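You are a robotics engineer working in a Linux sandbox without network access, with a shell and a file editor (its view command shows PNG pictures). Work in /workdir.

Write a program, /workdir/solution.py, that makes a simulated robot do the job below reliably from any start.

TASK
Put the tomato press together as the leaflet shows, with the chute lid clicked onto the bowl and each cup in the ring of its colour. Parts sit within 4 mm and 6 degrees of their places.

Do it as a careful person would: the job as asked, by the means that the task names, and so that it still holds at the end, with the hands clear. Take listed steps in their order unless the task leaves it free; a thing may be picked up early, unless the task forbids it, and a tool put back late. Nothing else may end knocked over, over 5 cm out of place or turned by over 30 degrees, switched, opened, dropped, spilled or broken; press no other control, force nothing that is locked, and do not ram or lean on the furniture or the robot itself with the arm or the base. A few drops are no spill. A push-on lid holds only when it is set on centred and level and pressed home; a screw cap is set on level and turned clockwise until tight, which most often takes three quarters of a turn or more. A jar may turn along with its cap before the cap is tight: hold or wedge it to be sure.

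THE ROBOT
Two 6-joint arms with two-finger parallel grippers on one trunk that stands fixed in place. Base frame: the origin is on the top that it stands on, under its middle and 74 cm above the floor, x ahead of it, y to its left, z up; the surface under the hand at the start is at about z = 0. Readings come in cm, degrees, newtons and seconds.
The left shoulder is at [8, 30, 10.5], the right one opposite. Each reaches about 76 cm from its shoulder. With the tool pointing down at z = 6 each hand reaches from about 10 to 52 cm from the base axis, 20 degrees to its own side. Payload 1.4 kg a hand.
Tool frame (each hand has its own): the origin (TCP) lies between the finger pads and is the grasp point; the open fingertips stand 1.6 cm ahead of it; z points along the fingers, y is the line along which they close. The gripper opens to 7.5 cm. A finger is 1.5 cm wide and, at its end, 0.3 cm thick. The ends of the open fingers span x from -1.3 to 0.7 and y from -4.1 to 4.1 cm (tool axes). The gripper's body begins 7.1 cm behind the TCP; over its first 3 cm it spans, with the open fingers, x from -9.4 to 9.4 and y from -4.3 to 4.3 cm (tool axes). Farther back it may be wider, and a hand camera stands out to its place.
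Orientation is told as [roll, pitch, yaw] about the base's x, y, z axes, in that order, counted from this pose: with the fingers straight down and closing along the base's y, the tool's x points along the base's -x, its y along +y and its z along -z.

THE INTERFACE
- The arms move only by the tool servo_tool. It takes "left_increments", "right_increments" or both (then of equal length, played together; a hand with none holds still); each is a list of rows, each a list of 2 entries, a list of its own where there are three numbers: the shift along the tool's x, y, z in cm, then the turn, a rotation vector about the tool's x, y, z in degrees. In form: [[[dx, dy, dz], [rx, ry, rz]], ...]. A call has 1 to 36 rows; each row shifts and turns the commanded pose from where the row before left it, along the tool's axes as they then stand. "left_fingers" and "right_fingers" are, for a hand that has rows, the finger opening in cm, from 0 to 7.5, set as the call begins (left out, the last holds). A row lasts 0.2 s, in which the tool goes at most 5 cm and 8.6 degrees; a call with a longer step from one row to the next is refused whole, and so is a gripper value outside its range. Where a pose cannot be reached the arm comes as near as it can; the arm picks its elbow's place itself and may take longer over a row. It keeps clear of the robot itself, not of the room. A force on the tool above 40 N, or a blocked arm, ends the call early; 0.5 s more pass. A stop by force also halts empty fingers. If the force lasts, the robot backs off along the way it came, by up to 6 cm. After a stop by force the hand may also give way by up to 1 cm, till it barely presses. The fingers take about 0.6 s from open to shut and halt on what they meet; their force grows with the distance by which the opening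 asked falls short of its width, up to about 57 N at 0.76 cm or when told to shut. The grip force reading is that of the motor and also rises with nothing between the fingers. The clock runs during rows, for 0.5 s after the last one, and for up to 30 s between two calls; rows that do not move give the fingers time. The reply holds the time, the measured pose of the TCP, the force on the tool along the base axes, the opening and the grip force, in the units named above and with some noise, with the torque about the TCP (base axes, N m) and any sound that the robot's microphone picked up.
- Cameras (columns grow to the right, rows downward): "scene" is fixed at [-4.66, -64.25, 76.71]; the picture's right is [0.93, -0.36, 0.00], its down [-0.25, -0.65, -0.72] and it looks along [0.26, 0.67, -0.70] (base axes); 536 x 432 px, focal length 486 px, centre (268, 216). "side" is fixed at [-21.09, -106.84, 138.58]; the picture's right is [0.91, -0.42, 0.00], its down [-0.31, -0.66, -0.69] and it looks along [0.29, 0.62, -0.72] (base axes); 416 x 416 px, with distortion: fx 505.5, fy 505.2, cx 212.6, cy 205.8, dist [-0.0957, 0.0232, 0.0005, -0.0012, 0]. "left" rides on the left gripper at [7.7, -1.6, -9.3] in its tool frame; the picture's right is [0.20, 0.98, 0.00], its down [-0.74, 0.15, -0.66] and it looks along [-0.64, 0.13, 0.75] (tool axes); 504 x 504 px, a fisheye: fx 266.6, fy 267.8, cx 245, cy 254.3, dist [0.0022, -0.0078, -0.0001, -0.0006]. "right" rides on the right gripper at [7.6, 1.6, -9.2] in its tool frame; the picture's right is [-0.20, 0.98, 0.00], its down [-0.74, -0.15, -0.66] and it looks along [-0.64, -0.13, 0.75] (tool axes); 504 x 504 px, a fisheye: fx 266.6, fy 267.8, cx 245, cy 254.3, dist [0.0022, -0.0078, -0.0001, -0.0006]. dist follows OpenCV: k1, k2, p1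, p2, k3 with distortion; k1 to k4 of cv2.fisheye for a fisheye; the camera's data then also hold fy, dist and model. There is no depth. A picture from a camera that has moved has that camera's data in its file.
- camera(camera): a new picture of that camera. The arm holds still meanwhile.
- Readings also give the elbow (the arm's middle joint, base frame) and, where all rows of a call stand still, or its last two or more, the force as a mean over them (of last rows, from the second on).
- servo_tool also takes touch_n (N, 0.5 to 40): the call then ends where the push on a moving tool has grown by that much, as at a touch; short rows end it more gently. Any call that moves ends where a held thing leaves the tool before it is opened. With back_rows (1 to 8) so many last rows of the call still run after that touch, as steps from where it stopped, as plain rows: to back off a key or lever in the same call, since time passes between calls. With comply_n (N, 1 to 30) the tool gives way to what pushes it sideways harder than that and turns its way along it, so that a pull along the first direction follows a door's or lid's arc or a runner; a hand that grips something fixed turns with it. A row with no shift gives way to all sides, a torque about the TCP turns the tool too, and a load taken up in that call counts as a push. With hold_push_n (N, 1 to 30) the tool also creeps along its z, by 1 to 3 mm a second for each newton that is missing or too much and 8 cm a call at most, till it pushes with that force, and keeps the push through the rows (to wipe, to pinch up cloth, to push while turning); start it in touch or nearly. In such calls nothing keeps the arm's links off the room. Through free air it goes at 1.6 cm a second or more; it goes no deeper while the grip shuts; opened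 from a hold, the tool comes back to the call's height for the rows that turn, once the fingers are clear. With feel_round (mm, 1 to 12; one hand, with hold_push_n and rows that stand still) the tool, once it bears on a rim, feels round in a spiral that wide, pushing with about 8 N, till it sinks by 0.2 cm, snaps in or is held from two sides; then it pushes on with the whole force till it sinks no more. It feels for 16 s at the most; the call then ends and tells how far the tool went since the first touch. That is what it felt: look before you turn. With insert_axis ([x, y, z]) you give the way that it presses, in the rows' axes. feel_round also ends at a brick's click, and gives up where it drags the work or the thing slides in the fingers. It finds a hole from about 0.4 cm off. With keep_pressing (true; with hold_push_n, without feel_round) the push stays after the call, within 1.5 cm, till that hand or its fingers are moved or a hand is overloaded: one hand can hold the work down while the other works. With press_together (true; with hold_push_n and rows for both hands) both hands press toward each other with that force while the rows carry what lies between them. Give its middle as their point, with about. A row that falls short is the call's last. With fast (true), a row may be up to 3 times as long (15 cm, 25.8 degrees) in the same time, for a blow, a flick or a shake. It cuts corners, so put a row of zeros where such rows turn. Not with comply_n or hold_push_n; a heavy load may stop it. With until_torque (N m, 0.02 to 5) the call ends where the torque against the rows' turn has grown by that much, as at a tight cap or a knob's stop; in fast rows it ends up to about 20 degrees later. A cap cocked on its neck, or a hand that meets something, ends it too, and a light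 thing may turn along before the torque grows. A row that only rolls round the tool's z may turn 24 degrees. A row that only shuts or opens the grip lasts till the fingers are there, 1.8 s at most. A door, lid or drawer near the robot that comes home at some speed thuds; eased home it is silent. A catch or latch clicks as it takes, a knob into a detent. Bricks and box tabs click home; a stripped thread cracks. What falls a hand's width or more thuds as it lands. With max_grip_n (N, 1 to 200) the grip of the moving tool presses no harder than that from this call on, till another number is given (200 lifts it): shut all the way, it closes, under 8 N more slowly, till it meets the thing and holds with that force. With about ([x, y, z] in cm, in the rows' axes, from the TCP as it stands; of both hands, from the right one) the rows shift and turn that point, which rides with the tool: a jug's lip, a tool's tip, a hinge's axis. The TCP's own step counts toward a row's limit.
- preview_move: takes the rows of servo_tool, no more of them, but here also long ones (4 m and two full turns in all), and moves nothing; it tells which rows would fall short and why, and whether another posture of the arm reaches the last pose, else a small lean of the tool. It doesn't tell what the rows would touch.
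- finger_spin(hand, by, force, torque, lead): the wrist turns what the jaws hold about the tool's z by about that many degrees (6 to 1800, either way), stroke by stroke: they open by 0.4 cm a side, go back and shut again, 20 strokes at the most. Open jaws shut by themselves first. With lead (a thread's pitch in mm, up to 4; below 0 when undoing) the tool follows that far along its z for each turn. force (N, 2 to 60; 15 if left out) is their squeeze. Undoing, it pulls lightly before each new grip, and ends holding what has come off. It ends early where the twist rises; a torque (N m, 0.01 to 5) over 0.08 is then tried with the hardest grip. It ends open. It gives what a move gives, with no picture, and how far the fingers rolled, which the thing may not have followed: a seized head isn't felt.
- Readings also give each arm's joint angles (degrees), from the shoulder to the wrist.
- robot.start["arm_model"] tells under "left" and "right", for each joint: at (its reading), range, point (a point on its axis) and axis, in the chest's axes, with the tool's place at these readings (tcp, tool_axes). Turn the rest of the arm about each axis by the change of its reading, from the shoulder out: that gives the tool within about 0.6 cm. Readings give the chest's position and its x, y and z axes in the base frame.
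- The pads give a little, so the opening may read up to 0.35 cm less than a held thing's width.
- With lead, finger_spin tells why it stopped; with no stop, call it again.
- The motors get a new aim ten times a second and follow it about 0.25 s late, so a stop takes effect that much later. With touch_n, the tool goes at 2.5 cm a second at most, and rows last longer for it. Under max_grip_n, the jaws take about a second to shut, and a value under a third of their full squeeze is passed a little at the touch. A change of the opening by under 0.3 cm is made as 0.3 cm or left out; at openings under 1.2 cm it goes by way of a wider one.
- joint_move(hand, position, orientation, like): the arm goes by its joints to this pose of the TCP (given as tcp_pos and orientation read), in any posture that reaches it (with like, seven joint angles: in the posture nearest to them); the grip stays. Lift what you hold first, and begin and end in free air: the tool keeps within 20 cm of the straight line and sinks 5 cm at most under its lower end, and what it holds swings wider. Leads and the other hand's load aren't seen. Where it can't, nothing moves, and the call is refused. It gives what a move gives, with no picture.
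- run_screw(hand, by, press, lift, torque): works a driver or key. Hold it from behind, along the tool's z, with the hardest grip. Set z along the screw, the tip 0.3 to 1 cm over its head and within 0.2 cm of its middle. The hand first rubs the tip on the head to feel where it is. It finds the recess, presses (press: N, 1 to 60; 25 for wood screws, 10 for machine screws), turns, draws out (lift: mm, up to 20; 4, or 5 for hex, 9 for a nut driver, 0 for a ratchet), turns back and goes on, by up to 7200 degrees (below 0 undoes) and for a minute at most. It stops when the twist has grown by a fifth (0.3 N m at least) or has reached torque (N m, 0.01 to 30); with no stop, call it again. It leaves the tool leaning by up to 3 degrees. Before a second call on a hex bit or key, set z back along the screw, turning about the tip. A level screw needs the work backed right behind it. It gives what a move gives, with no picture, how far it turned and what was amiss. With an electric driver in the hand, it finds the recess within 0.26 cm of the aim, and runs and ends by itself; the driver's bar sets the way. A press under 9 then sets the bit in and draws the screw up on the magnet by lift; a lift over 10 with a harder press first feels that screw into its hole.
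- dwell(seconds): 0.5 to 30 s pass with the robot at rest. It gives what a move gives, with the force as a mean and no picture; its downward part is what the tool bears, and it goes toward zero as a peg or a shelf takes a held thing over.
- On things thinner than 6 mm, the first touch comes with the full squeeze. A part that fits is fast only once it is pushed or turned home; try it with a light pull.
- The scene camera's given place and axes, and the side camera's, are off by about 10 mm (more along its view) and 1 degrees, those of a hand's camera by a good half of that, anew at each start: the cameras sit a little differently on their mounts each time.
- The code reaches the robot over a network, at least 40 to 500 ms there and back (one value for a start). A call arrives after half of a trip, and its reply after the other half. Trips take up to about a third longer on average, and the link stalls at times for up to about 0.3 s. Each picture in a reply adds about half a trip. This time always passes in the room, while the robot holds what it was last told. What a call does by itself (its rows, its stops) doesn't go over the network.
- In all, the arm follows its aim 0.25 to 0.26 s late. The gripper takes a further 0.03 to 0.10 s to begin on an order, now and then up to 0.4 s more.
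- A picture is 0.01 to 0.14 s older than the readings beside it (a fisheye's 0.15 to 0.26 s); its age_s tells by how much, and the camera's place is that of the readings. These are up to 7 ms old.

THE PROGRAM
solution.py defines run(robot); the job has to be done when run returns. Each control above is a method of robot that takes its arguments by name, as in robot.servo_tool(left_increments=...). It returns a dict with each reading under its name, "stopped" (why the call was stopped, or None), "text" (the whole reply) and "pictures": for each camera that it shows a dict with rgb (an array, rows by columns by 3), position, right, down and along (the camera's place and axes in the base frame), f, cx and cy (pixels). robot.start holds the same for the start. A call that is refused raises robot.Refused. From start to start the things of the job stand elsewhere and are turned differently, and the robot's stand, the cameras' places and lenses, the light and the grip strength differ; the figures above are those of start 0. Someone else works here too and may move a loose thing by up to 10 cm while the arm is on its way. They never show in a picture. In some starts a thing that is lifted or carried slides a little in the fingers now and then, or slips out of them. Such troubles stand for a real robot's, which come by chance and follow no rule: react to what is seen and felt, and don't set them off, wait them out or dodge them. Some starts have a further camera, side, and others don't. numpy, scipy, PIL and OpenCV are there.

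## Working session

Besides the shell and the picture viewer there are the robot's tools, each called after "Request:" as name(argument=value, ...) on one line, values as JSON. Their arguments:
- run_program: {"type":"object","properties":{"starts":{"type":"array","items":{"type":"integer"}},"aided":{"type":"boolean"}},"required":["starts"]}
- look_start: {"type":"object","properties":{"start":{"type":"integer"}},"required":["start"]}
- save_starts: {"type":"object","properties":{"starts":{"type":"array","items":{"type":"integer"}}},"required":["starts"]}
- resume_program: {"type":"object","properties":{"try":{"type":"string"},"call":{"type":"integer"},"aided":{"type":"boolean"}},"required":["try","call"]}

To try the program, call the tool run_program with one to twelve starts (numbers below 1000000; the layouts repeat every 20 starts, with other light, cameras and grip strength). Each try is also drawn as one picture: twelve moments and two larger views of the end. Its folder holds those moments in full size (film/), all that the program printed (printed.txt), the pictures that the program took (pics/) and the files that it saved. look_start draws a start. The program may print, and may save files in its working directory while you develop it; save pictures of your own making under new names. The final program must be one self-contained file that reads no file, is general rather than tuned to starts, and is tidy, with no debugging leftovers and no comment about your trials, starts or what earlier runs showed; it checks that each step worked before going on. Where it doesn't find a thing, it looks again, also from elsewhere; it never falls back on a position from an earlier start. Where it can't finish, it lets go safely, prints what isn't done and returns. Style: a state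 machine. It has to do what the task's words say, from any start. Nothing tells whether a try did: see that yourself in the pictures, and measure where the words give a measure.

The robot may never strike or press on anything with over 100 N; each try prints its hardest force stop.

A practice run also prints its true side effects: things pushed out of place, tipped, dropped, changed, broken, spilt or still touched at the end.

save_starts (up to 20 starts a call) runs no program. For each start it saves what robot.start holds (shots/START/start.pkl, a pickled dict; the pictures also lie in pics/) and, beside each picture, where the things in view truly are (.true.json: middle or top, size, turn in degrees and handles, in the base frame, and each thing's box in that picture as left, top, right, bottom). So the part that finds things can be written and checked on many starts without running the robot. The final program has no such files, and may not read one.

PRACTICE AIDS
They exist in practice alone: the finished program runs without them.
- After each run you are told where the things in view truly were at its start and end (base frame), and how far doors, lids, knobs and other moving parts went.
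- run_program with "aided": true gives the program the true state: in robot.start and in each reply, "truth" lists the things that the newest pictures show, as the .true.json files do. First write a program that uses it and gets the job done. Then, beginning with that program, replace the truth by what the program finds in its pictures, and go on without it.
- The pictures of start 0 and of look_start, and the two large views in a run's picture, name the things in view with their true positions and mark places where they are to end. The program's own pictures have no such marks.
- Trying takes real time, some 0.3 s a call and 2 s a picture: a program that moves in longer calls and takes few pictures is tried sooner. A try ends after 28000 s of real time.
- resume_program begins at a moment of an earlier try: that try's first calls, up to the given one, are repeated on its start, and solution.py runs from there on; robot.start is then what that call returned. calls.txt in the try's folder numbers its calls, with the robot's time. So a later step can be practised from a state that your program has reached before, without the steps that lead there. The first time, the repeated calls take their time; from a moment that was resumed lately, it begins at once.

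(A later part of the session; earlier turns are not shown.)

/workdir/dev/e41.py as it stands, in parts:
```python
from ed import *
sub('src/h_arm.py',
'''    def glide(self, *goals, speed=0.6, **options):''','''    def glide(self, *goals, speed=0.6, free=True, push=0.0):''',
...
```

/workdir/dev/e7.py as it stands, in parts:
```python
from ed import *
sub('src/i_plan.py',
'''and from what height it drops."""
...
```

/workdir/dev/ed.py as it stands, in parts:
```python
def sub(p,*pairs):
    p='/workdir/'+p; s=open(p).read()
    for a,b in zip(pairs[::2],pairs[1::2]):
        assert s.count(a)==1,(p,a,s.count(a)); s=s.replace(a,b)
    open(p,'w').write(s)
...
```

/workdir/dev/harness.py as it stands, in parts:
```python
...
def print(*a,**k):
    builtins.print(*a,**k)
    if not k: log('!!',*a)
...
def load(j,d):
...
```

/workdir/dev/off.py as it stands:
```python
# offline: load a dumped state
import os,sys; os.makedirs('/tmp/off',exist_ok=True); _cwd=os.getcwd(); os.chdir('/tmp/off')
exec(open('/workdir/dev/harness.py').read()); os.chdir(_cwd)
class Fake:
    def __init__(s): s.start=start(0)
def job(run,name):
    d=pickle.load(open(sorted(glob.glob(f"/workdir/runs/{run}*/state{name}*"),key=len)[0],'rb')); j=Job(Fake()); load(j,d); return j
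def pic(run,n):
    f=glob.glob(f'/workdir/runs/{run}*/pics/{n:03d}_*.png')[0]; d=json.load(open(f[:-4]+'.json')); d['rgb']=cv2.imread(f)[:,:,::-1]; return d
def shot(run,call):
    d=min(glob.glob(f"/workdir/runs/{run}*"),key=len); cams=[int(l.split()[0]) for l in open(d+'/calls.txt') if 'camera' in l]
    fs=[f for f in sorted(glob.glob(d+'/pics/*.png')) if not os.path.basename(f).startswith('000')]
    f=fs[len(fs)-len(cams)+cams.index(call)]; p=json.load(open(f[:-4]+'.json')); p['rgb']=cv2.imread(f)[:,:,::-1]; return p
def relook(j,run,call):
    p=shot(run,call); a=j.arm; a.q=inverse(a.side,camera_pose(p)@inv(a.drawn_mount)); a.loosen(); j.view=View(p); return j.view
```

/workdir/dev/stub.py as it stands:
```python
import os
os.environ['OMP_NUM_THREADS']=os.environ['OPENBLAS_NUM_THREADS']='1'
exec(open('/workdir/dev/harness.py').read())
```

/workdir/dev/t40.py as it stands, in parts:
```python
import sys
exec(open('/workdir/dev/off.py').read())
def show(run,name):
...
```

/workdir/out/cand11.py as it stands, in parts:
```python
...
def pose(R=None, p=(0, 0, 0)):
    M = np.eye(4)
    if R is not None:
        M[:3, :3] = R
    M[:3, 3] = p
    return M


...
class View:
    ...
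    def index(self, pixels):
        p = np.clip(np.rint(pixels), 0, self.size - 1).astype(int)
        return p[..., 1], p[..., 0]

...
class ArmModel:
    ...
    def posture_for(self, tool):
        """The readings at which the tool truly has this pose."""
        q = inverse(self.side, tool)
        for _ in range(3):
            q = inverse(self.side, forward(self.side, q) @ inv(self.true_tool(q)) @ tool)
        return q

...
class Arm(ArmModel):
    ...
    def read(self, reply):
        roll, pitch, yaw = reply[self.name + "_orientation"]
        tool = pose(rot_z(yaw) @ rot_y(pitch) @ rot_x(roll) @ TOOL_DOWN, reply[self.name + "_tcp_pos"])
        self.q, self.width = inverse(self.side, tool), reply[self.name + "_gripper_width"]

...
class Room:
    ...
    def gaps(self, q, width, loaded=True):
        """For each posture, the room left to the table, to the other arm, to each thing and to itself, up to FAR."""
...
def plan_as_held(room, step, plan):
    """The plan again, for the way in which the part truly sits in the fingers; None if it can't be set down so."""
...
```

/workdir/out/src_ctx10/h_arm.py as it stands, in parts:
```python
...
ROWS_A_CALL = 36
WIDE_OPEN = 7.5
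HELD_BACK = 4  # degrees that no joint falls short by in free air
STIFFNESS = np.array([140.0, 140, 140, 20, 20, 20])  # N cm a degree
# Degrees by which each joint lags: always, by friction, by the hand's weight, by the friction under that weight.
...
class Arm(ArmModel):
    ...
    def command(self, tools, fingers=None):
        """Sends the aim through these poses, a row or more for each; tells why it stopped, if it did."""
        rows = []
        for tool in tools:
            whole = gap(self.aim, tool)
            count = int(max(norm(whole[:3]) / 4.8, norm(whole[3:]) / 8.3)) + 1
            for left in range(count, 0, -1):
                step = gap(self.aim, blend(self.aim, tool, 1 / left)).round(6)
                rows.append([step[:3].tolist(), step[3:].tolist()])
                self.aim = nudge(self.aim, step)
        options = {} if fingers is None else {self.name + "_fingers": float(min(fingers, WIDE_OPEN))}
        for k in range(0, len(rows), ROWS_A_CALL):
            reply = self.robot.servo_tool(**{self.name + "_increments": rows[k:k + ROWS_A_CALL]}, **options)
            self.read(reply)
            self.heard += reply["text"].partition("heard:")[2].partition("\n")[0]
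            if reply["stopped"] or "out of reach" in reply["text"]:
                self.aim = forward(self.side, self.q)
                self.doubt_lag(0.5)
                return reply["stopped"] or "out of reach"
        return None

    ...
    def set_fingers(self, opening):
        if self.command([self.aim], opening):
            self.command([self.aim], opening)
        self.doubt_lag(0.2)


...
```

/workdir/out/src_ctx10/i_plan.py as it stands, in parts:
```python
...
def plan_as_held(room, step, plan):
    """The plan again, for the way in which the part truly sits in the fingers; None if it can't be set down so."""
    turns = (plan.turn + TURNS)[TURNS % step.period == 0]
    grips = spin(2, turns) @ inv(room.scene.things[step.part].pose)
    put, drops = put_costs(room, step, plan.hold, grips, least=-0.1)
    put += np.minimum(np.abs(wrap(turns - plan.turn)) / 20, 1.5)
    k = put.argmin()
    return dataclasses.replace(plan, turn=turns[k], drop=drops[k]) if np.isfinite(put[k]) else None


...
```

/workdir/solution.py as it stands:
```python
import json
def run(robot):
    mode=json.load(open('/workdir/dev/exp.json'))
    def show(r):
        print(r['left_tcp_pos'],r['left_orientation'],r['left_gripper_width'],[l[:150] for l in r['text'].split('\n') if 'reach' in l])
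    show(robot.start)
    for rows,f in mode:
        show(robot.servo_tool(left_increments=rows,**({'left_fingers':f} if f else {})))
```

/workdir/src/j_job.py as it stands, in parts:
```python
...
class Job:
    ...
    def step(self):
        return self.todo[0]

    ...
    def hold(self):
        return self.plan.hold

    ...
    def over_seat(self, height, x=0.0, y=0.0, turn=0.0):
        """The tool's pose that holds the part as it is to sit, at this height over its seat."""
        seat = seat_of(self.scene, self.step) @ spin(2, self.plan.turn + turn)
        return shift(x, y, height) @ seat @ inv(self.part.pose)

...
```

```bash
cd /workdir && python - <<'E'
import json,numpy as np
for r,cs in (('024_start53',(80,81,84)),('024_start44',(79,80,83)),('024_start39',(304,305,308)),('037_start69',(168,171))):
  for l in open(f'/workdir/runs/{r}/lags.jsonl'):
    d=json.loads(l)
    if d['c'] in cs: print(r,d['c'],np.round(d['q'],1),'lag',np.round(d['lag'],1),round(sum(d['lag'][1:4]),2),'short',np.round(d['short'],1),round(sum(d['short'][1:4]),2))
import glob
# pitch lag before each release, and whether the message came
out=[]
for r in glob.glob('/workdir/runs/02[2-4]_*'):
    L=open(r+'/log.txt').read().split('\n'); D={json.loads(l)['c']:json.loads(l) for l in open(r+'/lags.jsonl')}
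    for i,l in enumerate(L):
        if l.startswith('release'):
            c=int(l.split()[1][1:])
            if c in D:
                g=D[c]['lag']; nx=[D[k] for k in sorted(D) if k>c][0]
                out.append((round(float(np.linalg.norm([sum(g[1:4]),g[4],g[5],g[0]])),2),round(sum(g[1:4]),2),'out of reach' in L[i+1],l.split()[2],round(float(np.abs(nx['short']).max()),1)))
out.sort(); print(len(out)); print(*out[-22:],sep='\n')
E
```

```text
024_start53 80 [26.6  3.  95.9 52.2 85.7 -9.2] lag [ 0.1 -1.7  0.5 -1.9 -0.6 -0.2] -3.06 short [ 0.2 -0.   0.1 -0.4  0.1  0.1] -0.31
024_start53 81 [26.9  2.9 97.1 51.  85.8 -9.1] lag [ 0.4 -1.7  0.8 -2.1 -0.   0.5] -3.04 short [-0.1 -0.1  0.4 -0.6 -0.1 -0.1] -0.28
024_start53 84 [27.1  6.3 80.3 64.4 85.8 -9.3] lag [-0.3 -0.8  3.  -1.2  0.1 -0.1] 0.97 short [-0.3 -1.6  3.9 -2.  -0.   0.1] 0.32
024_start44 79 [28.   0.4 98.5 53.  95.4  8.2] lag [ 0.3 -1.6  0.5 -2.1  0.3  0.3] -3.18 short [-0.  -0.  -0.1 -0.2 -0.1 -0.2] -0.36
024_start44 80 [28.   0.3 99.7 51.9 95.4  8.1] lag [ 0.1 -1.7  0.7 -2.3 -0.8 -0.4] -3.17 short [-0.  -0.1  0.2 -0.4 -0.1 -0.1] -0.35
024_start44 83 [28.1  3.6 82.9 65.3 95.5  8.1] lag [-0.3 -0.7  2.8 -1.3  0.  -0.3] 0.74 short [-0.2 -1.4  3.7 -1.9  0.  -0.1] 0.32
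024_start39 304 [51.8  7.3 81.6 27.7 86.4  0.3] lag [ 0.  -1.6  1.  -2.  -0.1 -0.1] -2.59 short [ 0.1  0.   0.6 -0.5 -0.1  0. ] 0.15
024_start39 305 [51.9  7.4 82.7 27.5 86.1  0.3] lag [-0.   0.9  0.9  1.3 -0.6 -0.3] 3.06 short [-0.  -0.  -0.4 -0.3  0.1 -0. ] -0.75
024_start39 308 [51.6  8.8 75.  34.3 86.   0.2] lag [-0.4  3.3 -8.4  5.9 -0.6 -0.5] 0.84 short [ 0.1  2.3 -7.7  4.7  0.  -0. ] -0.69
037_start69 168 [29.1 -0.3 96.7 50.8 92.7  2.4] lag [-0.4  1.5  1.4  0.1  0.4 -0.7] 3.08 short [-0.  -0.   0.1 -0.3  0.1 -0. ] -0.21
037_start69 171 [28.7  0.3 87.7 59.  91.6  2.2] lag [ 0.5  3.2 -8.   5.7  0.3  0.1] 0.87 short [ 0.6  2.2 -7.1  4.9  0.4  0.3] 0.04
300
(2.89, -2.83, False, 'auger', 0.3)
(2.93, -2.82, False, 'bowl', 0.2)
(2.94, -2.93, False, 'auger', 0.2)
(2.95, -2.91, False, 'auger', 0.4)
(2.98, -2.69, False, 'bowl', 0.4)
(3.07, -2.99, False, 'auger', 0.3)
(3.09, -2.97, False, 'bowl', 0.5)
(3.1, -2.84, False, 'bowl', 0.7)
(3.11, -3.04, True, 'bowl', 3.9)
(3.12, 3.06, True, 'pusher', 7.7)
(3.15, -3.02, False, 'auger', 0.9)
(3.22, -3.13, False, 'bowl', 0.2)
(3.23, -3.14, False, 'auger', 0.3)
(3.29, -3.17, True, 'bowl', 3.7)
(3.3, -3.28, False, 'auger', 0.5)
(3.43, -3.39, False, 'bowl', 0.5)
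(3.66, 2.92, False, 'funnel', 0.4)
(4.44, 4.21, False, 'seal', 0.7)
(4.53, 3.75, False, 'funnel', 0.6)
(4.57, 4.16, False, 'funnel', 0.4)
(4.57, 4.55, False, 'funnel', 0.6)
(5.91, 5.84, False, 'funnel', 1.2)
```

```bash
cd /workdir && cp dev/stub.py solution.py && cat dev/ed.py | head -20 && cat > dev/t56.py <<'E'
# drops and least gaps of plan_as_held at recorded 'enter' states
exec(open('/workdir/dev/off.py').read())
import collections
R=collections.defaultdict(list)
for f in sorted(glob.glob('/workdir/runs/02[24]_*/state*_enter.pkl')+glob.glob('/workdir/runs/037_*/state*_enter.pkl')):
    d=pickle.load(open(f,'rb')); j=Job(Fake())
    try: load(j,d)
    except Exception as e: print(f,e); continue
    if j.step.aside: continue
    room=j.room(j.arm); p=plan_as_held(room,j.step,j.plan)
    if p is None: R[j.step.part].append(('none',f[14:])); continue
    j.plan=p
    g=room.gaps(j.arm.posture_for(np.array([j.over_seat(h) for h in DROPS])),j.hold.width+.6,False).min(1)
    R[j.step.part].append((float(p.drop),round(float(g[list(DROPS).index(p.drop):].min()),2)))
for k,v in R.items(): print(k,collections.Counter(a for a,b in v),sorted((x for x in v if x[0]!='none'),key=lambda x:x[1])[:12])
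E
export OMP_NUM_THREADS=1 OPENBLAS_NUM_THREADS=1; time python dev/t56.py
```

```text
def sub(p,*pairs):
    p='/workdir/'+p; s=open(p).read()
    for a,b in zip(pairs[::2],pairs[1::2]):
        assert s.count(a)==1,(p,a,s.count(a)); s=s.replace(a,b)
    open(p,'w').write(s)
def cut(p,a,b,new):
    p='/workdir/'+p; s=open(p).read(); assert s.count(a)==1,(a,s.count(a)); i=s.index(a); k=s.index(b,i) if b else len(s); open(p,'w').write(s[:i]+new+s[k:])
red cup Counter({0.0: 25}) [(0.0, 2.51), (0.0, 2.58), (0.0, 2.59), (0.0, 2.63), (0.0, 2.67), (0.0, 2.75), (0.0, 2.88), (0.0, 2.9), (0.0, 2.94), (0.0, 2.95), (0.0, 2.97), (0.0, 3.0)]
green cup Counter({0.0: 25}) [(0.0, 1.98), (0.0, 2.22), (0.0, 2.62), (0.0, 2.65), (0.0, 2.68), (0.0, 2.83), (0.0, 2.87), (0.0, 2.89), (0.0, 2.95), (0.0, 2.96), (0.0, 3.03), (0.0, 3.05)]
bowl Counter({0.0: 25}) [(0.0, 2.53), (0.0, 2.55), (0.0, 3.59), (0.0, 3.75), (0.0, 3.79), (0.0, 3.8), (0.0, 3.8), (0.0, 3.81), (0.0, 3.81), (0.0, 3.83), (0.0, 3.83), (0.0, 3.83)]
seal Counter({0.3: 15, 0.9: 3, 0.7: 2, 0.0: 1, 1.1: 1, 0.5: 1, 'none': 1}) [(0.3, 0.09), (0.3, 0.16), (0.3, 0.23), (0.3, 0.25), (1.1, 0.26), (0.3, 0.28), (0.7, 0.29), (0.9, 0.3), (0.3, 0.31), (0.3, 0.32), (0.3, 0.33), (0.3, 0.34)]
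cage Counter({1.1: 23, 0.0: 4}) [(0.0, -0.1), (0.0, -0.1), (0.0, -0.1), (0.0, -0.1), (1.1, 0.3), (1.1, 0.37), (1.1, 0.38), (1.1, 0.39), (1.1, 0.39), (1.1, 0.39), (1.1, 0.42), (1.1, 0.42)]
sieve Counter({1.1: 21, 0.7: 3, 0.5: 2, 0.9: 1}) [(0.7, 0.23), (0.7, 0.23), (0.7, 0.24), (0.9, 0.45), (0.5, 0.5), (1.1, 0.57), (0.5, 0.58), (1.1, 0.61), (1.1, 0.69), (1.1, 0.7), (1.1, 0.7), (1.1, 0.72)]
auger Counter({0.0: 23}) [(0.0, 1.02), (0.0, 1.27), (0.0, 1.48), (0.0, 1.5), (0.0, 1.53), (0.0, 1.55), (0.0, 1.56), (0.0, 1.57), (0.0, 1.64), (0.0, 1.66), (0.0, 1.68), (0.0, 1.74)]
lid Counter({0.0: 23}) [(0.0, 2.37), (0.0, 2.38), (0.0, 2.41), (0.0, 2.43), (0.0, 2.44), (0.0, 2.45), (0.0, 2.46), (0.0, 2.46), (0.0, 2.5), (0.0, 2.52), (0.0, 2.55), (0.0, 2.55)]
funnel Counter({0.0: 24}) [(0.0, 1.33), (0.0, 1.45), (0.0, 1.48), (0.0, 1.48), (0.0, 1.49), (0.0, 1.51), (0.0, 1.51), (0.0, 1.54), (0.0, 1.55), (0.0, 1.55), (0.0, 1.59), (0.0, 1.62)]
pusher Counter({0.0: 12, 0.3: 9, 0.5: 2}) [(0.0, 0.75), (0.0, 0.76), (0.0, 0.77), (0.0, 0.81), (0.0, 0.86), (0.0, 0.87), (0.0, 0.87), (0.0, 0.9), (0.0, 0.94), (0.0, 0.94), (0.0, 0.96), (0.3, 0.99)]
real	2m22.520s
user	2m20.003s
sys	0m2.296s
```

```bash
cd /workdir/dev && cat > ed1.py <<'E'
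exec(open('ed.py').read())
sub('src/i_plan.py','grips, least=-0.1)','grips, least=0)')
sub('src/h_arm.py','''        if self.command([self.aim], opening):
            self.command([self.aim], opening)
''','''        """If the tool is said to fall short meanwhile, the aim has taken on the tool's turn but kept its place."""
        place = self.aim[:3, 3]
        stopped = self.command([self.aim], opening)
        if stopped == OUT_OF_REACH:
            self.aim = pose(self.aim[:3, :3], place)
        elif stopped:
            self.command([self.aim], opening)
''','''or "out of reach" in reply["text"]:''','''or OUT_OF_REACH in reply["text"]:''','''return reply["stopped"] or "out of reach"''','''return reply["stopped"] or OUT_OF_REACH''',
'WIDE_OPEN = 7.5\n','WIDE_OPEN = 7.5\nOUT_OF_REACH = "out of reach"\n')
E
python ed1.py && cd .. && ls runs/024_start53/state08* && echo '{"resume":"/workdir/runs/024_start53/state081_release.pkl","until":"seal"}' > dev/cfg.json
```

```text
runs/024_start53/state081_release.pkl
runs/024_start53/state084_check.pkl
runs/024_start53/state085_choose.pkl
runs/024_start53/state085_reach.pkl
runs/024_start53/state087_grasp.pkl
```

Request:
resume_program(try="024_start53", call=81)

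```text
start 53: the program ran to its end; ended at 195 s after 3 calls; force stops 0; side effects: none; picture: runs/041_start53/film.png
truly, at the start (base frame, cm): tomato press base middle [32.0, 8.5, 7.5], turned -87.0 degrees; green skin cup middle [24.1, -13.2, 3.9], turned -81.0 degrees; red sauce cup middle [25.7, -23.1, 3.9], turned -81.0 degrees; press bowl middle [36.4, 48.3, 3.5], turned -87.0 degrees; shaft seal middle [22.4, 30.3, 1.0], turned -87.0 degrees; wiper cage middle [33.2, 30.8, 3.6], turned -123.0 degrees; sieve basket middle [21.0, 52.0, 4.2], turned -2.0 degrees; press auger middle [25.1, -35.5, 4.1], turned -171.0 degrees; feed funnel middle [38.6, -28.3, 2.2], turned -65.0 degrees; tomato pusher middle [20.3, 37.6, 4.4], turned 137.0 degrees; chute lid middle [39.7, -13.4, 4.7], turned -81.0 degrees; white drying tray middle [34.1, -21.8, 0.6], turned -81.0 degrees; green drying tray middle [30.7, 40.8, 0.6], turned -87.0 degrees; press leaflet middle [60.1, 15.8, 13.3], turned -90.0 degrees
truly, at the end (base frame, cm): tomato press base middle [32.0, 8.5, 7.5], turned -87.0 degrees; green skin cup middle [25.4, 13.9, 4.0], turned -57.0 degrees; red sauce cup middle [26.0, 2.5, 4.0], turned -102.0 degrees; press bowl middle [34.7, 8.6, 13.1], turned -88.0 degrees; shaft seal middle [22.4, 30.3, 1.0], turned -87.0 degrees; wiper cage middle [33.2, 30.8, 3.6], turned -123.0 degrees; sieve basket middle [21.0, 52.0, 4.2], turned -2.0 degrees; press auger middle [25.1, -35.6, 4.1], turned -171.0 degrees; feed funnel middle [38.6, -28.3, 2.2], turned -65.0 degrees; tomato pusher middle [20.3, 37.6, 4.4], turned 137.0 degrees; chute lid middle [39.7, -13.4, 4.7], turned -81.0 degrees; press leaflet middle [60.1, 15.8, 13.3],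 turned -90.0 degrees; white drying tray middle [34.1, -21.8, 0.6], turned -81.0 degrees; green drying tray middle [30.7, 40.8, 0.6], turned -87.0 degrees
```

```bash
cd /workdir && cut -c1-200 runs/041_start53/log.txt | head -20; echo '{}' > dev/cfg.json
```

```text
release #81 bowl 0s
    ## servo_tool {'left_fingers': 1.2000000000000002} left hand out of reach, approached as far as the arm can: row 1 (row 1: the arm can't take that pose from this posture; short by 0.0 cm and 3.0 d
    fingers 1.20 -> 1.23 0.1
    move#83 l n7 err 0.03 0.04 0.12 dq 0.1 F [-5.1, 2.4, -3.9] w 1.23 push 0.0
check #83 bowl 6s
  look18#84 l True bowl 0.73/265 d0.29 a0.6; red cup 0.58/33 d0.36 a0.1; base 0.73/148 d0.21 a0.6
     off seat 0.03 0.05 0.01 tilt 0.3 yaw -0.2
tick_off #84 bowl 9s
choose #84 seal 9s
end 9s {'servo_tool': 5, 'nservo_tool': 2, 'rows': 9, 'camera': 2, 'ncamera': 1} cpu 4
```

Request:
run_program(starts=[70,71,72,73,74,75,76,77,78,79,80,89])

```text
start 70: the program ran to its end; ended at 632 s after 221 calls; force stops 0; side effects: none; picture: runs/042_start70/film.png
truly, at the start (base frame, cm): tomato press base middle [38.2, -26.2, 7.5], turned -86.0 degrees; green skin cup middle [35.7, -43.9, 3.9], turned 93.0 degrees; red sauce cup middle [13.1, -59.6, 3.5], turned -35.0 degrees; press bowl middle [40.0, 11.8, 3.5], turned -84.0 degrees; shaft seal middle [30.2, -7.7, 1.0], turned 89.0 degrees; wiper cage middle [42.1, -5.1, 3.6], turned 30.0 degrees; sieve basket middle [25.0, 11.8, 4.2], turned -84.0 degrees; press auger middle [33.9, -59.1, 4.1], turned 136.0 degrees; feed funnel middle [52.3, -62.9, 2.2], turned 31.0 degrees; tomato pusher middle [23.7, -0.1, 4.4], turned -40.0 degrees; chute lid middle [46.9, -47.8, 4.7], turned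 -86.0 degrees; white drying tray middle [40.6, -55.6, 0.6], turned -86.0 degrees; green drying tray middle [34.6, 4.0, 0.6], turned -84.0 degrees
truly, at the end (base frame, cm): tomato press base middle [38.2, -26.2, 7.5], turned -86.0 degrees; green skin cup middle [31.4, -20.8, 4.0], turned 129.0 degrees; red sauce cup middle [32.2, -32.3, 4.0], turned 53.0 degrees; press bowl middle [40.8, -25.9, 13.1], turned -87.0 degrees; shaft seal middle [41.3, -26.0, 11.1], turned 25.0 degrees; wiper cage middle [41.3, -25.8, 13.7], turned 33.0 degrees; sieve basket middle [41.1, -26.0, 14.3], turned -126.0 degrees; press auger middle [41.3, -26.0, 15.6], turned -146.0 degrees; feed funnel middle [41.2, -26.0, 24.5], turned 55.0 degrees; tomato pusher middle [41.1, -25.9, 23.7], turned -131.0 degrees; chute lid middle [41.3, -25.9, 19.7], turned -53.0 degrees; white drying tray middle [40.6, -55.6, 0.6], turned -86.0 degrees; green drying tray middle [34.7, 4.0, 0.6], turned -84.0 degrees
The press is put together.

start 71: the program ran to its end; ended at 629 s after 229 calls; force stops 0; side effects: none; picture: runs/042_start71/film.png
truly, at the start (base frame, cm): tomato press base middle [31.8, 8.9, 7.5], turned -88.0 degrees; green skin cup middle [24.1, -12.7, 3.9], turned -88.0 degrees; red sauce cup middle [24.5, -22.7, 3.9], turned -88.0 degrees; press bowl middle [37.3, 46.1, 3.5], turned -88.0 degrees; shaft seal middle [27.8, 28.1, 1.0], turned -178.0 degrees; wiper cage middle [38.7, 30.5, 3.6], turned -88.0 degrees; sieve basket middle [22.3, 47.2, 4.2], turned -88.0 degrees; press auger middle [28.4, -34.7, 4.1], turned 31.0 degrees; feed funnel middle [43.5, -33.2, 2.2], turned -50.0 degrees; tomato pusher middle [20.3, 36.7, 4.4], turned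 81.0 degrees; chute lid middle [39.5, -14.7, 4.7], turned -88.0 degrees; white drying tray middle [33.0, -22.3, 0.6], turned -88.0 degrees; green drying tray middle [31.4, 38.7, 0.6], turned -88.0 degrees; press leaflet middle [60.6, 4.1, 13.3], turned -86.0 degrees
truly, at the end (base frame, cm): tomato press base middle [31.8, 8.9, 7.5], turned -88.0 degrees; green skin cup middle [25.1, 14.5, 4.0], turned -78.0 degrees; red sauce cup middle [25.6, 2.9, 4.0], turned -107.0 degrees; press bowl middle [34.4, 9.1, 13.1], turned -89.0 degrees; shaft seal middle [34.8, 9.0, 11.1], turned -139.0 degrees; wiper cage middle [35.0, 9.0, 13.7], turned -88.0 degrees; sieve basket middle [34.8, 9.1, 14.3], turned 135.0 degrees; press auger middle [34.8, 9.0, 15.6], turned 33.0 degrees; feed funnel middle [34.9, 9.1, 24.5], turned -56.0 degrees; tomato pusher middle [34.9, 9.2, 23.7], turned -43.0 degrees; chute lid middle [34.8, 9.1, 19.7], turned -70.0 degrees; green drying tray middle [31.4, 38.7, 0.6], turned -88.0 degrees; white drying tray middle [33.0, -22.3, 0.6], turned -88.0 degrees
The press is put together.

start 72: the program ran to its end; ended at 707 s after 266 calls; force stops 0; side effects: none; picture: runs/042_start72/film.png
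truly, at the start (base frame, cm): tomato press base middle [27.0, 18.9, 7.5], turned -87.0 degrees; green skin cup middle [29.2, -3.6, 3.9], turned -137.0 degrees; red sauce cup middle [31.8, -15.5, 3.9], turned -77.0 degrees; press bowl middle [37.6, 55.9, 3.5], turned -86.0 degrees; shaft seal middle [23.9, 40.0, 1.0], turned 170.0 degrees; wiper cage middle [35.4, 40.8, 3.6], turned -23.0 degrees; sieve basket middle [22.6, 56.5, 4.2], turned -86.0 degrees; press auger middle [29.5, -24.5, 4.1], turned -82.0 degrees; feed funnel middle [46.2, -23.6, 2.2], turned -5.0 degrees; tomato pusher middle [21.1, 47.5, 4.4], turned -78.0 degrees; chute lid middle [42.6, -7.3, 4.7], turned 5.0 degrees; white drying tray middle [36.6, -13.4, 0.6], turned -82.0 degrees; press leaflet middle [60.4, 20.6, 13.3], turned -86.0 degrees; green drying tray middle [31.9, 48.3, 0.6], turned -86.0 degrees
truly, at the end (base frame, cm): tomato press base middle [27.0, 18.9, 7.5], turned -87.0 degrees; green skin cup middle [20.3, 24.3, 4.0], turned -149.0 degrees; red sauce cup middle [21.0, 12.8, 4.0], turned -72.0 degrees; press bowl middle [29.5, 19.2, 13.1], turned -88.0 degrees; shaft seal middle [30.0, 19.1, 11.1], turned 38.0 degrees; wiper cage middle [29.9, 19.2, 13.7], turned -87.0 degrees; sieve basket middle [30.0, 19.1, 14.3], turned -171.0 degrees; press auger middle [30.0, 19.0, 15.6], turned -88.0 degrees; feed funnel middle [29.9, 19.2, 24.5], turned 103.0 degrees; tomato pusher middle [30.1, 19.2, 23.7], turned 136.0 degrees; chute lid middle [30.0, 19.2, 19.7], turned 4.0 degrees; green drying tray middle [31.9, 48.3, 0.6], turned -86.0 degrees; white drying tray middle [36.6, -13.4, 0.6], turned -82.0 degrees; press leaflet middle [60.4, 20.6, 13.3], turned -86.0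 degrees
lid: the arm was stopped: stopped in row 8 (left hand): the held thing left the tool; the commanded pose is now the measured one
lid: it isn't in the fingers
The press is put together.

start 73: the program ran to its end; ended at 625 s after 239 calls; force stops 0; side effects: none; picture: runs/042_start73/film.png
truly, at the start (base frame, cm): tomato press base middle [32.0, 8.5, 7.5], turned -87.0 degrees; green skin cup middle [24.1, -13.2, 3.9], turned -81.0 degrees; red sauce cup middle [25.7, -23.1, 3.9], turned -81.0 degrees; press bowl middle [36.4, 48.3, 3.5], turned -87.0 degrees; shaft seal middle [22.4, 30.3, 1.0], turned -87.0 degrees; wiper cage middle [33.2, 30.8, 3.6], turned -123.0 degrees; sieve basket middle [21.0, 52.0, 4.2], turned -2.0 degrees; press auger middle [25.1, -35.5, 4.1], turned -171.0 degrees; feed funnel middle [38.6, -28.3, 2.2], turned -65.0 degrees; tomato pusher middle [20.3, 37.6, 4.4], turned 137.0 degrees; chute lid middle [39.7, -13.4, 4.7], turned -81.0 degrees; white drying tray middle [34.1, -21.8, 0.6], turned -81.0 degrees; green drying tray middle [30.7, 40.8, 0.6], turned -87.0 degrees; press leaflet middle [60.1, 15.8, 13.3], turned -90.0 degrees
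truly, at the end (base frame, cm): tomato press base middle [32.0, 8.5, 7.5], turned -87.0 degrees; green skin cup middle [25.4, 13.9, 4.0], turned -69.0 degrees; red sauce cup middle [25.9, 2.4, 4.0], turned -101.0 degrees; press bowl middle [34.6, 8.5, 13.1], turned -86.0 degrees; shaft seal middle [35.0, 8.6, 11.1], turned -25.0 degrees; wiper cage middle [35.0, 8.5, 13.7], turned 153.0 degrees; sieve basket middle [35.0, 8.7, 14.3], turned -132.0 degrees; press auger middle [35.0, 8.7, 15.6], turned -28.0 degrees; feed funnel middle [35.0, 8.6, 24.5], turned -67.0 degrees; tomato pusher middle [35.1, 8.5, 23.7], turned 9.0 degrees; chute lid middle [35.0, 8.5, 19.7], turned -72.0 degrees; white drying tray middle [34.1, -21.8, 0.6], turned -81.0 degrees; green drying tray middle [30.7, 40.8, 0.6], turned -87.0 degrees; press leaflet middle [60.1, 15.8, 13.3], turned -90.0 degrees
The press is put together.

start 74: the program ran to its end; ended at 592 s after 232 calls; force stops 0; side effects: none; picture: runs/042_start74/film.png
truly, at the start (base frame, cm): tomato press base middle [33.9, -21.2, 7.5], turned -87.0 degrees; green skin cup middle [24.7, -45.6, 3.9], turned -76.0 degrees; red sauce cup middle [30.1, -64.8, 3.9], turned -64.0 degrees; press bowl middle [38.1, 16.4, 3.5], turned -89.0 degrees; shaft seal middle [28.6, 0.2, 1.0], turned 30.0 degrees; wiper cage middle [39.2, 0.8, 3.6], turned -89.0 degrees; sieve basket middle [23.1, 17.8, 4.2], turned -89.0 degrees; press auger middle [7.4, -59.5, 3.7], turned 38.0 degrees; feed funnel middle [41.9, -57.5, 2.2], turned -83.0 degrees; tomato pusher middle [19.8, 7.6, 4.4], turned 166.0 degrees; chute lid middle [40.1, -44.5, 4.7], turned -76.0 degrees; white drying tray middle [35.3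, -53.3, 0.6], turned -76.0 degrees; green drying tray middle [32.1, 9.1, 0.6], turned -89.0 degrees
truly, at the end (base frame, cm): tomato press base middle [33.9, -21.2, 7.5], turned -87.0 degrees; green skin cup middle [27.2, -15.8, 4.0], turned -1.0 degrees; red sauce cup middle [27.9, -27.2, 4.0], turned 44.0 degrees; press bowl middle [36.6, -21.0, 13.1], turned -87.0 degrees; shaft seal middle [36.9, -21.0, 11.1], turned 39.0 degrees; wiper cage middle [37.0, -21.1, 13.7], turned -88.0 degrees; sieve basket middle [36.9, -20.9, 14.3], turned -156.0 degrees; press auger middle [36.9, -21.0, 15.6], turned -147.0 degrees; feed funnel middle [37.0, -21.0, 24.5], turned -24.0 degrees; tomato pusher middle [37.0, -21.0, 23.7], turned 106.0 degrees; chute lid middle [37.0, -21.0, 19.7], turned -31.0 degrees; white drying tray middle [35.3, -53.3, 0.6], turned -76.0 degrees; press leaflet middle [59.4, -20.3, 13.3], turned -91.0 degrees; green drying tray middle [32.1, 9.1, 0.6], turned -89.0 degrees
auger: it isn't where it was
The press is put together.

start 75: the program ran to its end; ended at 575 s after 224 calls; force stops 0; side effects: none; picture: runs/042_start75/film.png
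truly, at the start (base frame, cm): tomato press base middle [33.2, 18.8, 7.5], turned -86.0 degrees; green skin cup middle [25.7, -1.4, 3.9], turned -141.0 degrees; red sauce cup middle [17.9, -15.3, 3.5], turned 68.0 degrees; press bowl middle [37.2, 57.0, 3.5], turned -86.0 degrees; shaft seal middle [23.4, 36.0, 1.0], turned -50.0 degrees; wiper cage middle [41.2, 40.6, 3.6], turned 173.0 degrees; sieve basket middle [22.1, 57.6, 4.2], turned -86.0 degrees; press auger middle [28.7, -16.2, 4.1], turned 75.0 degrees; feed funnel middle [40.0, -21.2, 2.2], turned -92.0 degrees; tomato pusher middle [24.6, 46.7, 4.4], turned -84.0 degrees; chute lid middle [42.5, -3.4, 4.7], turned -82.0 degrees; white drying tray middle [36.8, -11.7, 0.6], turned -82.0 degrees; press leaflet middle [60.4, 20.5, 13.3], turned -86.0 degrees; green drying tray middle [31.5, 49.4, 0.6], turned -86.0 degrees
truly, at the end (base frame, cm): tomato press base middle [33.2, 18.8, 7.5], turned -86.0 degrees; green skin cup middle [26.6, 24.2, 4.0], turned -133.0 degrees; red sauce cup middle [27.3, 12.7, 4.0], turned 147.0 degrees; press bowl middle [35.8, 19.0, 13.1], turned -86.0 degrees; shaft seal middle [36.2, 19.1, 11.1], turned 4.0 degrees; wiper cage middle [36.3, 19.1, 13.7], turned 153.0 degrees; sieve basket middle [36.2, 19.2, 14.3], turned -167.0 degrees; press auger middle [36.3, 19.0, 15.6], turned 94.0 degrees; feed funnel middle [36.3, 19.1, 24.5], turned -70.0 degrees; tomato pusher middle [36.3, 19.1, 23.7], turned 145.0 degrees; chute lid middle [36.3, 19.1, 19.7], turned -66.0 degrees; green drying tray middle [31.5, 49.4, 0.6], turned -86.0 degrees; press leaflet middle [60.4, 20.5, 13.3], turned -86.0 degrees; white drying tray middle [36.8, -11.7, 0.6], turned -82.0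 degrees
green cup: it isn't where it was
The press is put together.

start 76: the program ran to its end; ended at 619 s after 225 calls; force stops 0; side effects: none; picture: runs/042_start76/film.png
truly, at the start (base frame, cm): tomato press base middle [38.2, -26.2, 7.5], turned -86.0 degrees; green skin cup middle [35.3, -46.2, 3.9], turned 172.0 degrees; red sauce cup middle [12.5, -56.9, 3.5], turned 176.0 degrees; press bowl middle [43.1, 13.3, 3.6], turned -131.0 degrees; shaft seal middle [35.1, -8.8, 1.0], turned 90.0 degrees; wiper cage middle [44.4, -4.6, 3.6], turned -86.0 degrees; sieve basket middle [27.6, 11.5, 4.2], turned -86.0 degrees; press auger middle [33.2, -69.3, 4.1], turned -10.0 degrees; feed funnel middle [45.0, -66.0, 2.2], turned 86.0 degrees; tomato pusher middle [27.9, -8.7, 4.4], turned 48.0 degrees; chute lid middle [47.5, -48.7, 4.7], turned -85.0 degrees; green drying tray middle [36.9, 3.3, 0.6], turned -86.0 degrees; white drying tray middle [41.4, -56.7, 0.6], turned -85.0 degrees
truly, at the end (base frame, cm): tomato press base middle [38.2, -26.2, 7.5], turned -86.0 degrees; green skin cup middle [31.5, -20.9, 4.0], turned -142.0 degrees; red sauce cup middle [32.3, -32.3, 4.0], turned -77.0 degrees; press bowl middle [40.7, -25.9, 13.1], turned -87.0 degrees; shaft seal middle [41.1, -26.0, 11.1], turned 129.0 degrees; wiper cage middle [41.2, -25.9, 13.7], turned -87.0 degrees; sieve basket middle [41.0, -26.1, 14.3], turned -140.0 degrees; press auger middle [41.2, -25.9, 15.6], turned 34.0 degrees; feed funnel middle [41.1, -25.9, 24.5], turned 129.0 degrees; tomato pusher middle [41.2, -25.9, 23.7], turned 67.0 degrees; chute lid middle [41.2, -25.9, 19.7], turned -61.0 degrees; white drying tray middle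 [41.4, -56.7, 0.6], turned -85.0 degrees; green drying tray middle [36.9, 3.3, 0.6], turned -86.0 degrees; press leaflet middle [65.2, -25.9, 13.3], turned -90.0 degrees
green cup: it isn't where it was
The press is put together.

start 77: the program ran to its end; ended at 674 s after 240 calls; force stops 0; side effects: none; picture: runs/042_start77/film.png
truly, at the start (base frame, cm): tomato press base middle [35.4, 13.9, 7.5], turned -89.0 degrees; green skin cup middle [26.0, -4.6, 3.9], turned 27.0 degrees; red sauce cup middle [26.5, -22.7, 3.9], turned 179.0 degrees; press bowl middle [37.9, 52.4, 3.5], turned -84.0 degrees; shaft seal middle [28.6, 30.3, 1.0], turned -107.0 degrees; wiper cage middle [39.4, 35.4, 3.6], turned -86.0 degrees; sieve basket middle [20.8, 53.7, 4.2], turned -26.0 degrees; press auger middle [17.5, -20.9, 3.7], turned -87.0 degrees; feed funnel middle [41.2, -24.2, 2.2], turned -137.0 degrees; tomato pusher middle [23.2, 41.2, 4.4], turned -86.0 degrees; chute lid middle [41.9, -7.8, 4.7], turned -86.0 degrees; white drying tray middle [35.6, -15.6, 0.6], turned -86.0 degrees; green drying tray middle [31.9, 43.3, 0.6], turned -86.0 degrees; press leaflet middle [60.6, 16.1, 13.3], turned -87.0 degrees
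truly, at the end (base frame, cm): tomato press base middle [35.4, 13.9, 7.5], turned -89.0 degrees; green skin cup middle [29.0, 19.4, 4.0], turned 43.0 degrees; red sauce cup middle [29.1, 7.9, 4.0], turned 170.0 degrees; press bowl middle [38.0, 13.9, 13.1], turned -87.0 degrees; shaft seal middle [38.4, 13.9, 11.1], turned -39.0 degrees; wiper cage middle [38.4, 13.9, 13.7], turned -147.0 degrees; sieve basket middle [38.4, 14.0, 14.3], turned -156.0 degrees; press auger middle [38.5, 14.0, 15.6], turned -28.0 degrees; feed funnel middle [38.4, 13.9, 24.5], turned -112.0 degrees; tomato pusher middle [38.3, 13.9, 23.7], turned 138.0 degrees; chute lid middle [38.4, 13.9, 19.7], turned -75.0 degrees; green drying tray middle [31.9, 43.3, 0.6], turned -86.0 degrees; white drying tray middle [35.6, -15.6, 0.6], turned -86.0 degrees; press leaflet middle [60.6, 16.1, 13.3], turned -87.0 degrees
The press is put together.

start 78: the program ran to its end; ended at 586 s after 227 calls; force stops 0; side effects: none; picture: runs/042_start78/film.png
truly, at the start (base frame, cm): tomato press base middle [33.3, 18.6, 7.5], turned -87.0 degrees; green skin cup middle [26.9, -1.4, 3.9], turned -104.0 degrees; red sauce cup middle [27.0, -13.2, 3.9], turned -85.0 degrees; press bowl middle [35.3, 55.8, 3.5], turned -8.0 degrees; shaft seal middle [22.2, 38.0, 1.0], turned -88.0 degrees; wiper cage middle [32.8, 39.8, 3.6], turned 101.0 degrees; sieve basket middle [21.6, 56.8, 4.2], turned -88.0 degrees; press auger middle [8.7, -9.0, 3.7], turned -107.0 degrees; feed funnel middle [40.9, -23.1, 2.2], turned -162.0 degrees; tomato pusher middle [21.9, 46.4, 4.4], turned -88.0 degrees; chute lid middle [41.6, -4.4, 4.7], turned -85.0 degrees; green drying tray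 middle [30.7, 48.3, 0.6], turned -88.0 degrees; white drying tray middle [35.5, -12.4, 0.6], turned -85.0 degrees
truly, at the end (base frame, cm): tomato press base middle [33.3, 18.6, 7.5], turned -87.0 degrees; green skin cup middle [26.6, 23.9, 4.0], turned -101.0 degrees; red sauce cup middle [27.3, 12.6, 4.0], turned -93.0 degrees; press bowl middle [35.8, 18.6, 13.1], turned -87.0 degrees; shaft seal middle [36.2, 18.7, 11.1], turned -21.0 degrees; wiper cage middle [36.2, 18.6, 13.7], turned 92.0 degrees; sieve basket middle [36.2, 18.8, 14.3], turned 165.0 degrees; press auger middle [36.3, 18.7, 15.6], turned -26.0 degrees; feed funnel middle [36.2, 18.7, 24.5], turned -128.0 degrees; tomato pusher middle [36.1, 18.7, 23.7], turned 135.0 degrees; chute lid middle [36.2, 18.6, 19.7], turned -67.0 degrees; green drying tray middle [30.7, 48.3, 0.6], turned -88.0 degrees; white drying tray middle [35.5, -12.4, 0.6], turned -85.0 degrees; press leaflet middle [58.6, 30.6, 13.3], turned -87.0 degrees
The press is put together.

start 79: the program crashed; ended at 460 s after 146 calls; force stops 0; side effects: none; picture: runs/042_start79/film.png
truly, at the start (base frame, cm): tomato press base middle [33.2, 8.8, 7.5], turned -86.0 degrees; green skin cup middle [26.2, -15.4, 3.9], turned -83.0 degrees; red sauce cup middle [30.4, -30.6, 3.9], turned 72.0 degrees; press bowl middle [37.6, 45.9, 3.5], turned -86.0 degrees; shaft seal middle [28.4, 25.3, 1.0], turned -175.0 degrees; wiper cage middle [39.4, 30.4, 3.6], turned -86.0 degrees; sieve basket middle [21.3, 49.1, 4.2], turned -111.0 degrees; press auger middle [16.2, -27.7, 3.7], turned -110.0 degrees; feed funnel middle [43.6, -31.1, 2.2], turned -83.0 degrees; tomato pusher middle [23.2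, 36.2, 4.4], turned -86.0 degrees; chute lid middle [41.7, -16.0, 4.7], turned -83.0 degrees; white drying tray middle [35.9, -24.2, 0.6], turned -83.0 degrees; green drying tray middle [31.9, 38.3, 0.6], turned -86.0 degrees; press leaflet middle [59.3, 8.9, 13.3], turned -90.0 degrees
truly, at the end (base frame, cm): tomato press base middle [33.2, 8.8, 7.5], turned -86.0 degrees; green skin cup middle [26.5, 14.2, 4.0], turned -75.0 degrees; red sauce cup middle [27.2, 2.7, 4.0], turned 85.0 degrees; press bowl middle [35.9, 8.9, 13.1], turned -86.0 degrees; shaft seal middle [36.3, 9.0, 11.1], turned -108.0 degrees; wiper cage middle [39.4, 30.4, 3.6], turned -86.0 degrees; sieve basket middle [21.3, 49.1, 4.2], turned -111.0 degrees; press auger middle [16.2, -27.7, 3.7], turned -110.0 degrees; feed funnel middle [43.6, -31.1, 2.2], turned -83.0 degrees; tomato pusher middle [23.2, 36.1, 4.4], turned -86.0 degrees; chute lid middle [41.7, -16.0, 4.7], turned -83.0 degrees; press leaflet middle [59.3, 8.9, 13.3], turned -90.0 degrees; white drying tray middle [35.9, -24.2, 0.6], turned -83.0 degrees; green drying tray middle [31.9, 38.3, 0.6], turned -86.0 degrees
seal: it isn't in the fingers
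seal: it isn't in the fingers
seal: it doesn't sit right
seal: no grip takes it from where it is to its seat
Traceback (most recent call last):
  File "<string>", line 109, in run
  File "/workdir/src/j_job.py", line 33, in run
    state = state()
  File "<string>", line 94, in g
  File "/workdir/src/j_job.py", line 314, in choose
    if self.scene.astray():
       ~~~~~~~~~~~~~~~~~^^
  File "/workdir/src/g_scene.py", line 176, in astray
    return [thing for thing in self.things.values() if thing.astray and self.loose(thing)]
                                                                        ~~~~~~~~~~^^^^^^^
  File "/workdir/src/g_scene.py", line 170, in loose
    return thing.name not in TRAYS and (thing.holder is None or thing.holder is self.base and thing.pose[2, 3] < 2)
                                                                                              ~~~~~~~~~~^^^^^^
TypeError: 'NoneType' object is not subscriptable

start 80: the program ran to its end; ended at 650 s after 235 calls; force stops 0; side effects: none; picture: runs/042_start80/film.png
truly, at the start (base frame, cm): tomato press base middle [33.2, 8.8, 7.5], turned -86.0 degrees; green skin cup middle [21.4, -11.8, 3.9], turned 87.0 degrees; red sauce cup middle [24.9, -22.2, 3.9], turned -86.0 degrees; press bowl middle [37.2, 46.3, 3.5], turned -86.0 degrees; shaft seal middle [23.4, 28.2, 1.0], turned -86.0 degrees; wiper cage middle [38.1, 30.5, 3.6], turned 17.0 degrees; sieve basket middle [19.8, 45.9, 4.2], turned -115.0 degrees; press auger middle [22.9, -34.3, 4.1], turned -12.0 degrees; feed funnel middle [40.6, -29.0, 2.2], turned -86.0 degrees; tomato pusher middle [20.9, 35.2, 4.4], turned 107.0 degrees; chute lid middle [36.8, -15.9, 4.7], turned 91.0 degrees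; white drying tray middle [33.3, -21.7, 0.6], turned -86.0 degrees; green drying tray middle [31.5, 38.7, 0.6], turned -86.0 degrees; press leaflet middle [60.4, 10.5, 13.3], turned -86.0 degrees
truly, at the end (base frame, cm): tomato press base middle [33.2, 8.8, 7.5], turned -86.0 degrees; green skin cup middle [26.5, 14.2, 4.0], turned 112.0 degrees; red sauce cup middle [27.3, 2.7, 4.0], turned -105.0 degrees; press bowl middle [35.8, 9.0, 13.1], turned -87.0 degrees; shaft seal middle [36.1, 9.0, 11.1], turned -11.0 degrees; wiper cage middle [36.3, 9.0, 13.7], turned -25.0 degrees; sieve basket middle [36.2, 9.1, 14.3], turned 99.0 degrees; press auger middle [36.2, 9.1, 15.6], turned -27.0 degrees; feed funnel middle [36.3, 9.0, 24.5], turned -77.0 degrees; tomato pusher middle [36.3, 8.9, 23.7], turned 63.0 degrees; chute lid middle [36.3, 9.0, 19.7], turned 104.0 degrees; white drying tray middle [33.3, -21.7, 0.6], turned -86.0 degrees; green drying tray middle [31.5, 38.7, 0.6], turned -86.0 degrees
seal: it isn't in the fingers
The press is put together.

start 89: the program ran to its end; ended at 614 s after 235 calls; force stops 0; side effects: none; picture: runs/042_start89/film.png
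truly, at the start (base frame, cm): tomato press base middle [33.2, 8.8, 7.5], turned -86.0 degrees; green skin cup middle [27.5, -10.7, 3.9], turned 22.0 degrees; red sauce cup middle [25.9, -20.6, 3.9], turned -90.0 degrees; press bowl middle [36.2, 46.1, 3.5], turned -85.0 degrees; shaft seal middle [25.7, 27.3, 1.0], turned 31.0 degrees; wiper cage middle [38.4, 30.6, 3.6], turned -85.0 degrees; sieve basket middle [20.9, 48.5, 4.2], turned -16.0 degrees; press auger middle [23.4, -31.9, 4.1], turned -58.0 degrees; feed funnel middle [36.2, -30.3, 2.2], turned 87.0 degrees; tomato pusher middle [22.0, 36.0, 4.4], turned -85.0 degrees; chute lid middle [41.2, -13.2, 4.7], turned -90.0 degrees; white drying tray middle [34.4, -20.6, 0.6], turned -90.0 degrees; green drying tray middle [30.7, 38.4, 0.6], turned -85.0 degrees; press leaflet middle [60.4, 10.5, 13.3], turned -86.0 degrees
truly, at the end (base frame, cm): tomato press base middle [33.2, 8.8, 7.5], turned -86.0 degrees; green skin cup middle [26.3, 14.1, 4.0], turned 30.0 degrees; red sauce cup middle [27.3, 2.7, 4.0], turned -104.0 degrees; press bowl middle [35.7, 9.0, 13.1], turned -87.0 degrees; shaft seal middle [36.1, 9.0, 11.1], turned 103.0 degrees; wiper cage middle [36.1, 9.0, 13.7], turned -87.0 degrees; sieve basket middle [36.1, 9.1, 14.3], turned -119.0 degrees; press auger middle [36.2, 9.0, 15.6], turned -25.0 degrees; feed funnel middle [36.1, 9.1, 24.5], turned 108.0 degrees; tomato pusher middle [36.0, 9.1, 23.7], turned 147.0 degrees; chute lid middle [36.1, 9.0, 19.7], turned -83.0 degrees; green drying tray middle [30.7, 38.4, 0.6], turned -85.0 degrees; white drying tray middle [34.4, -20.6, 0.6], turned -90.0 degrees; press leaflet middle [60.4, 10.5, 13.3], turned -86.0 degrees
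sieve: it isn't where it was
The press is put together.
```

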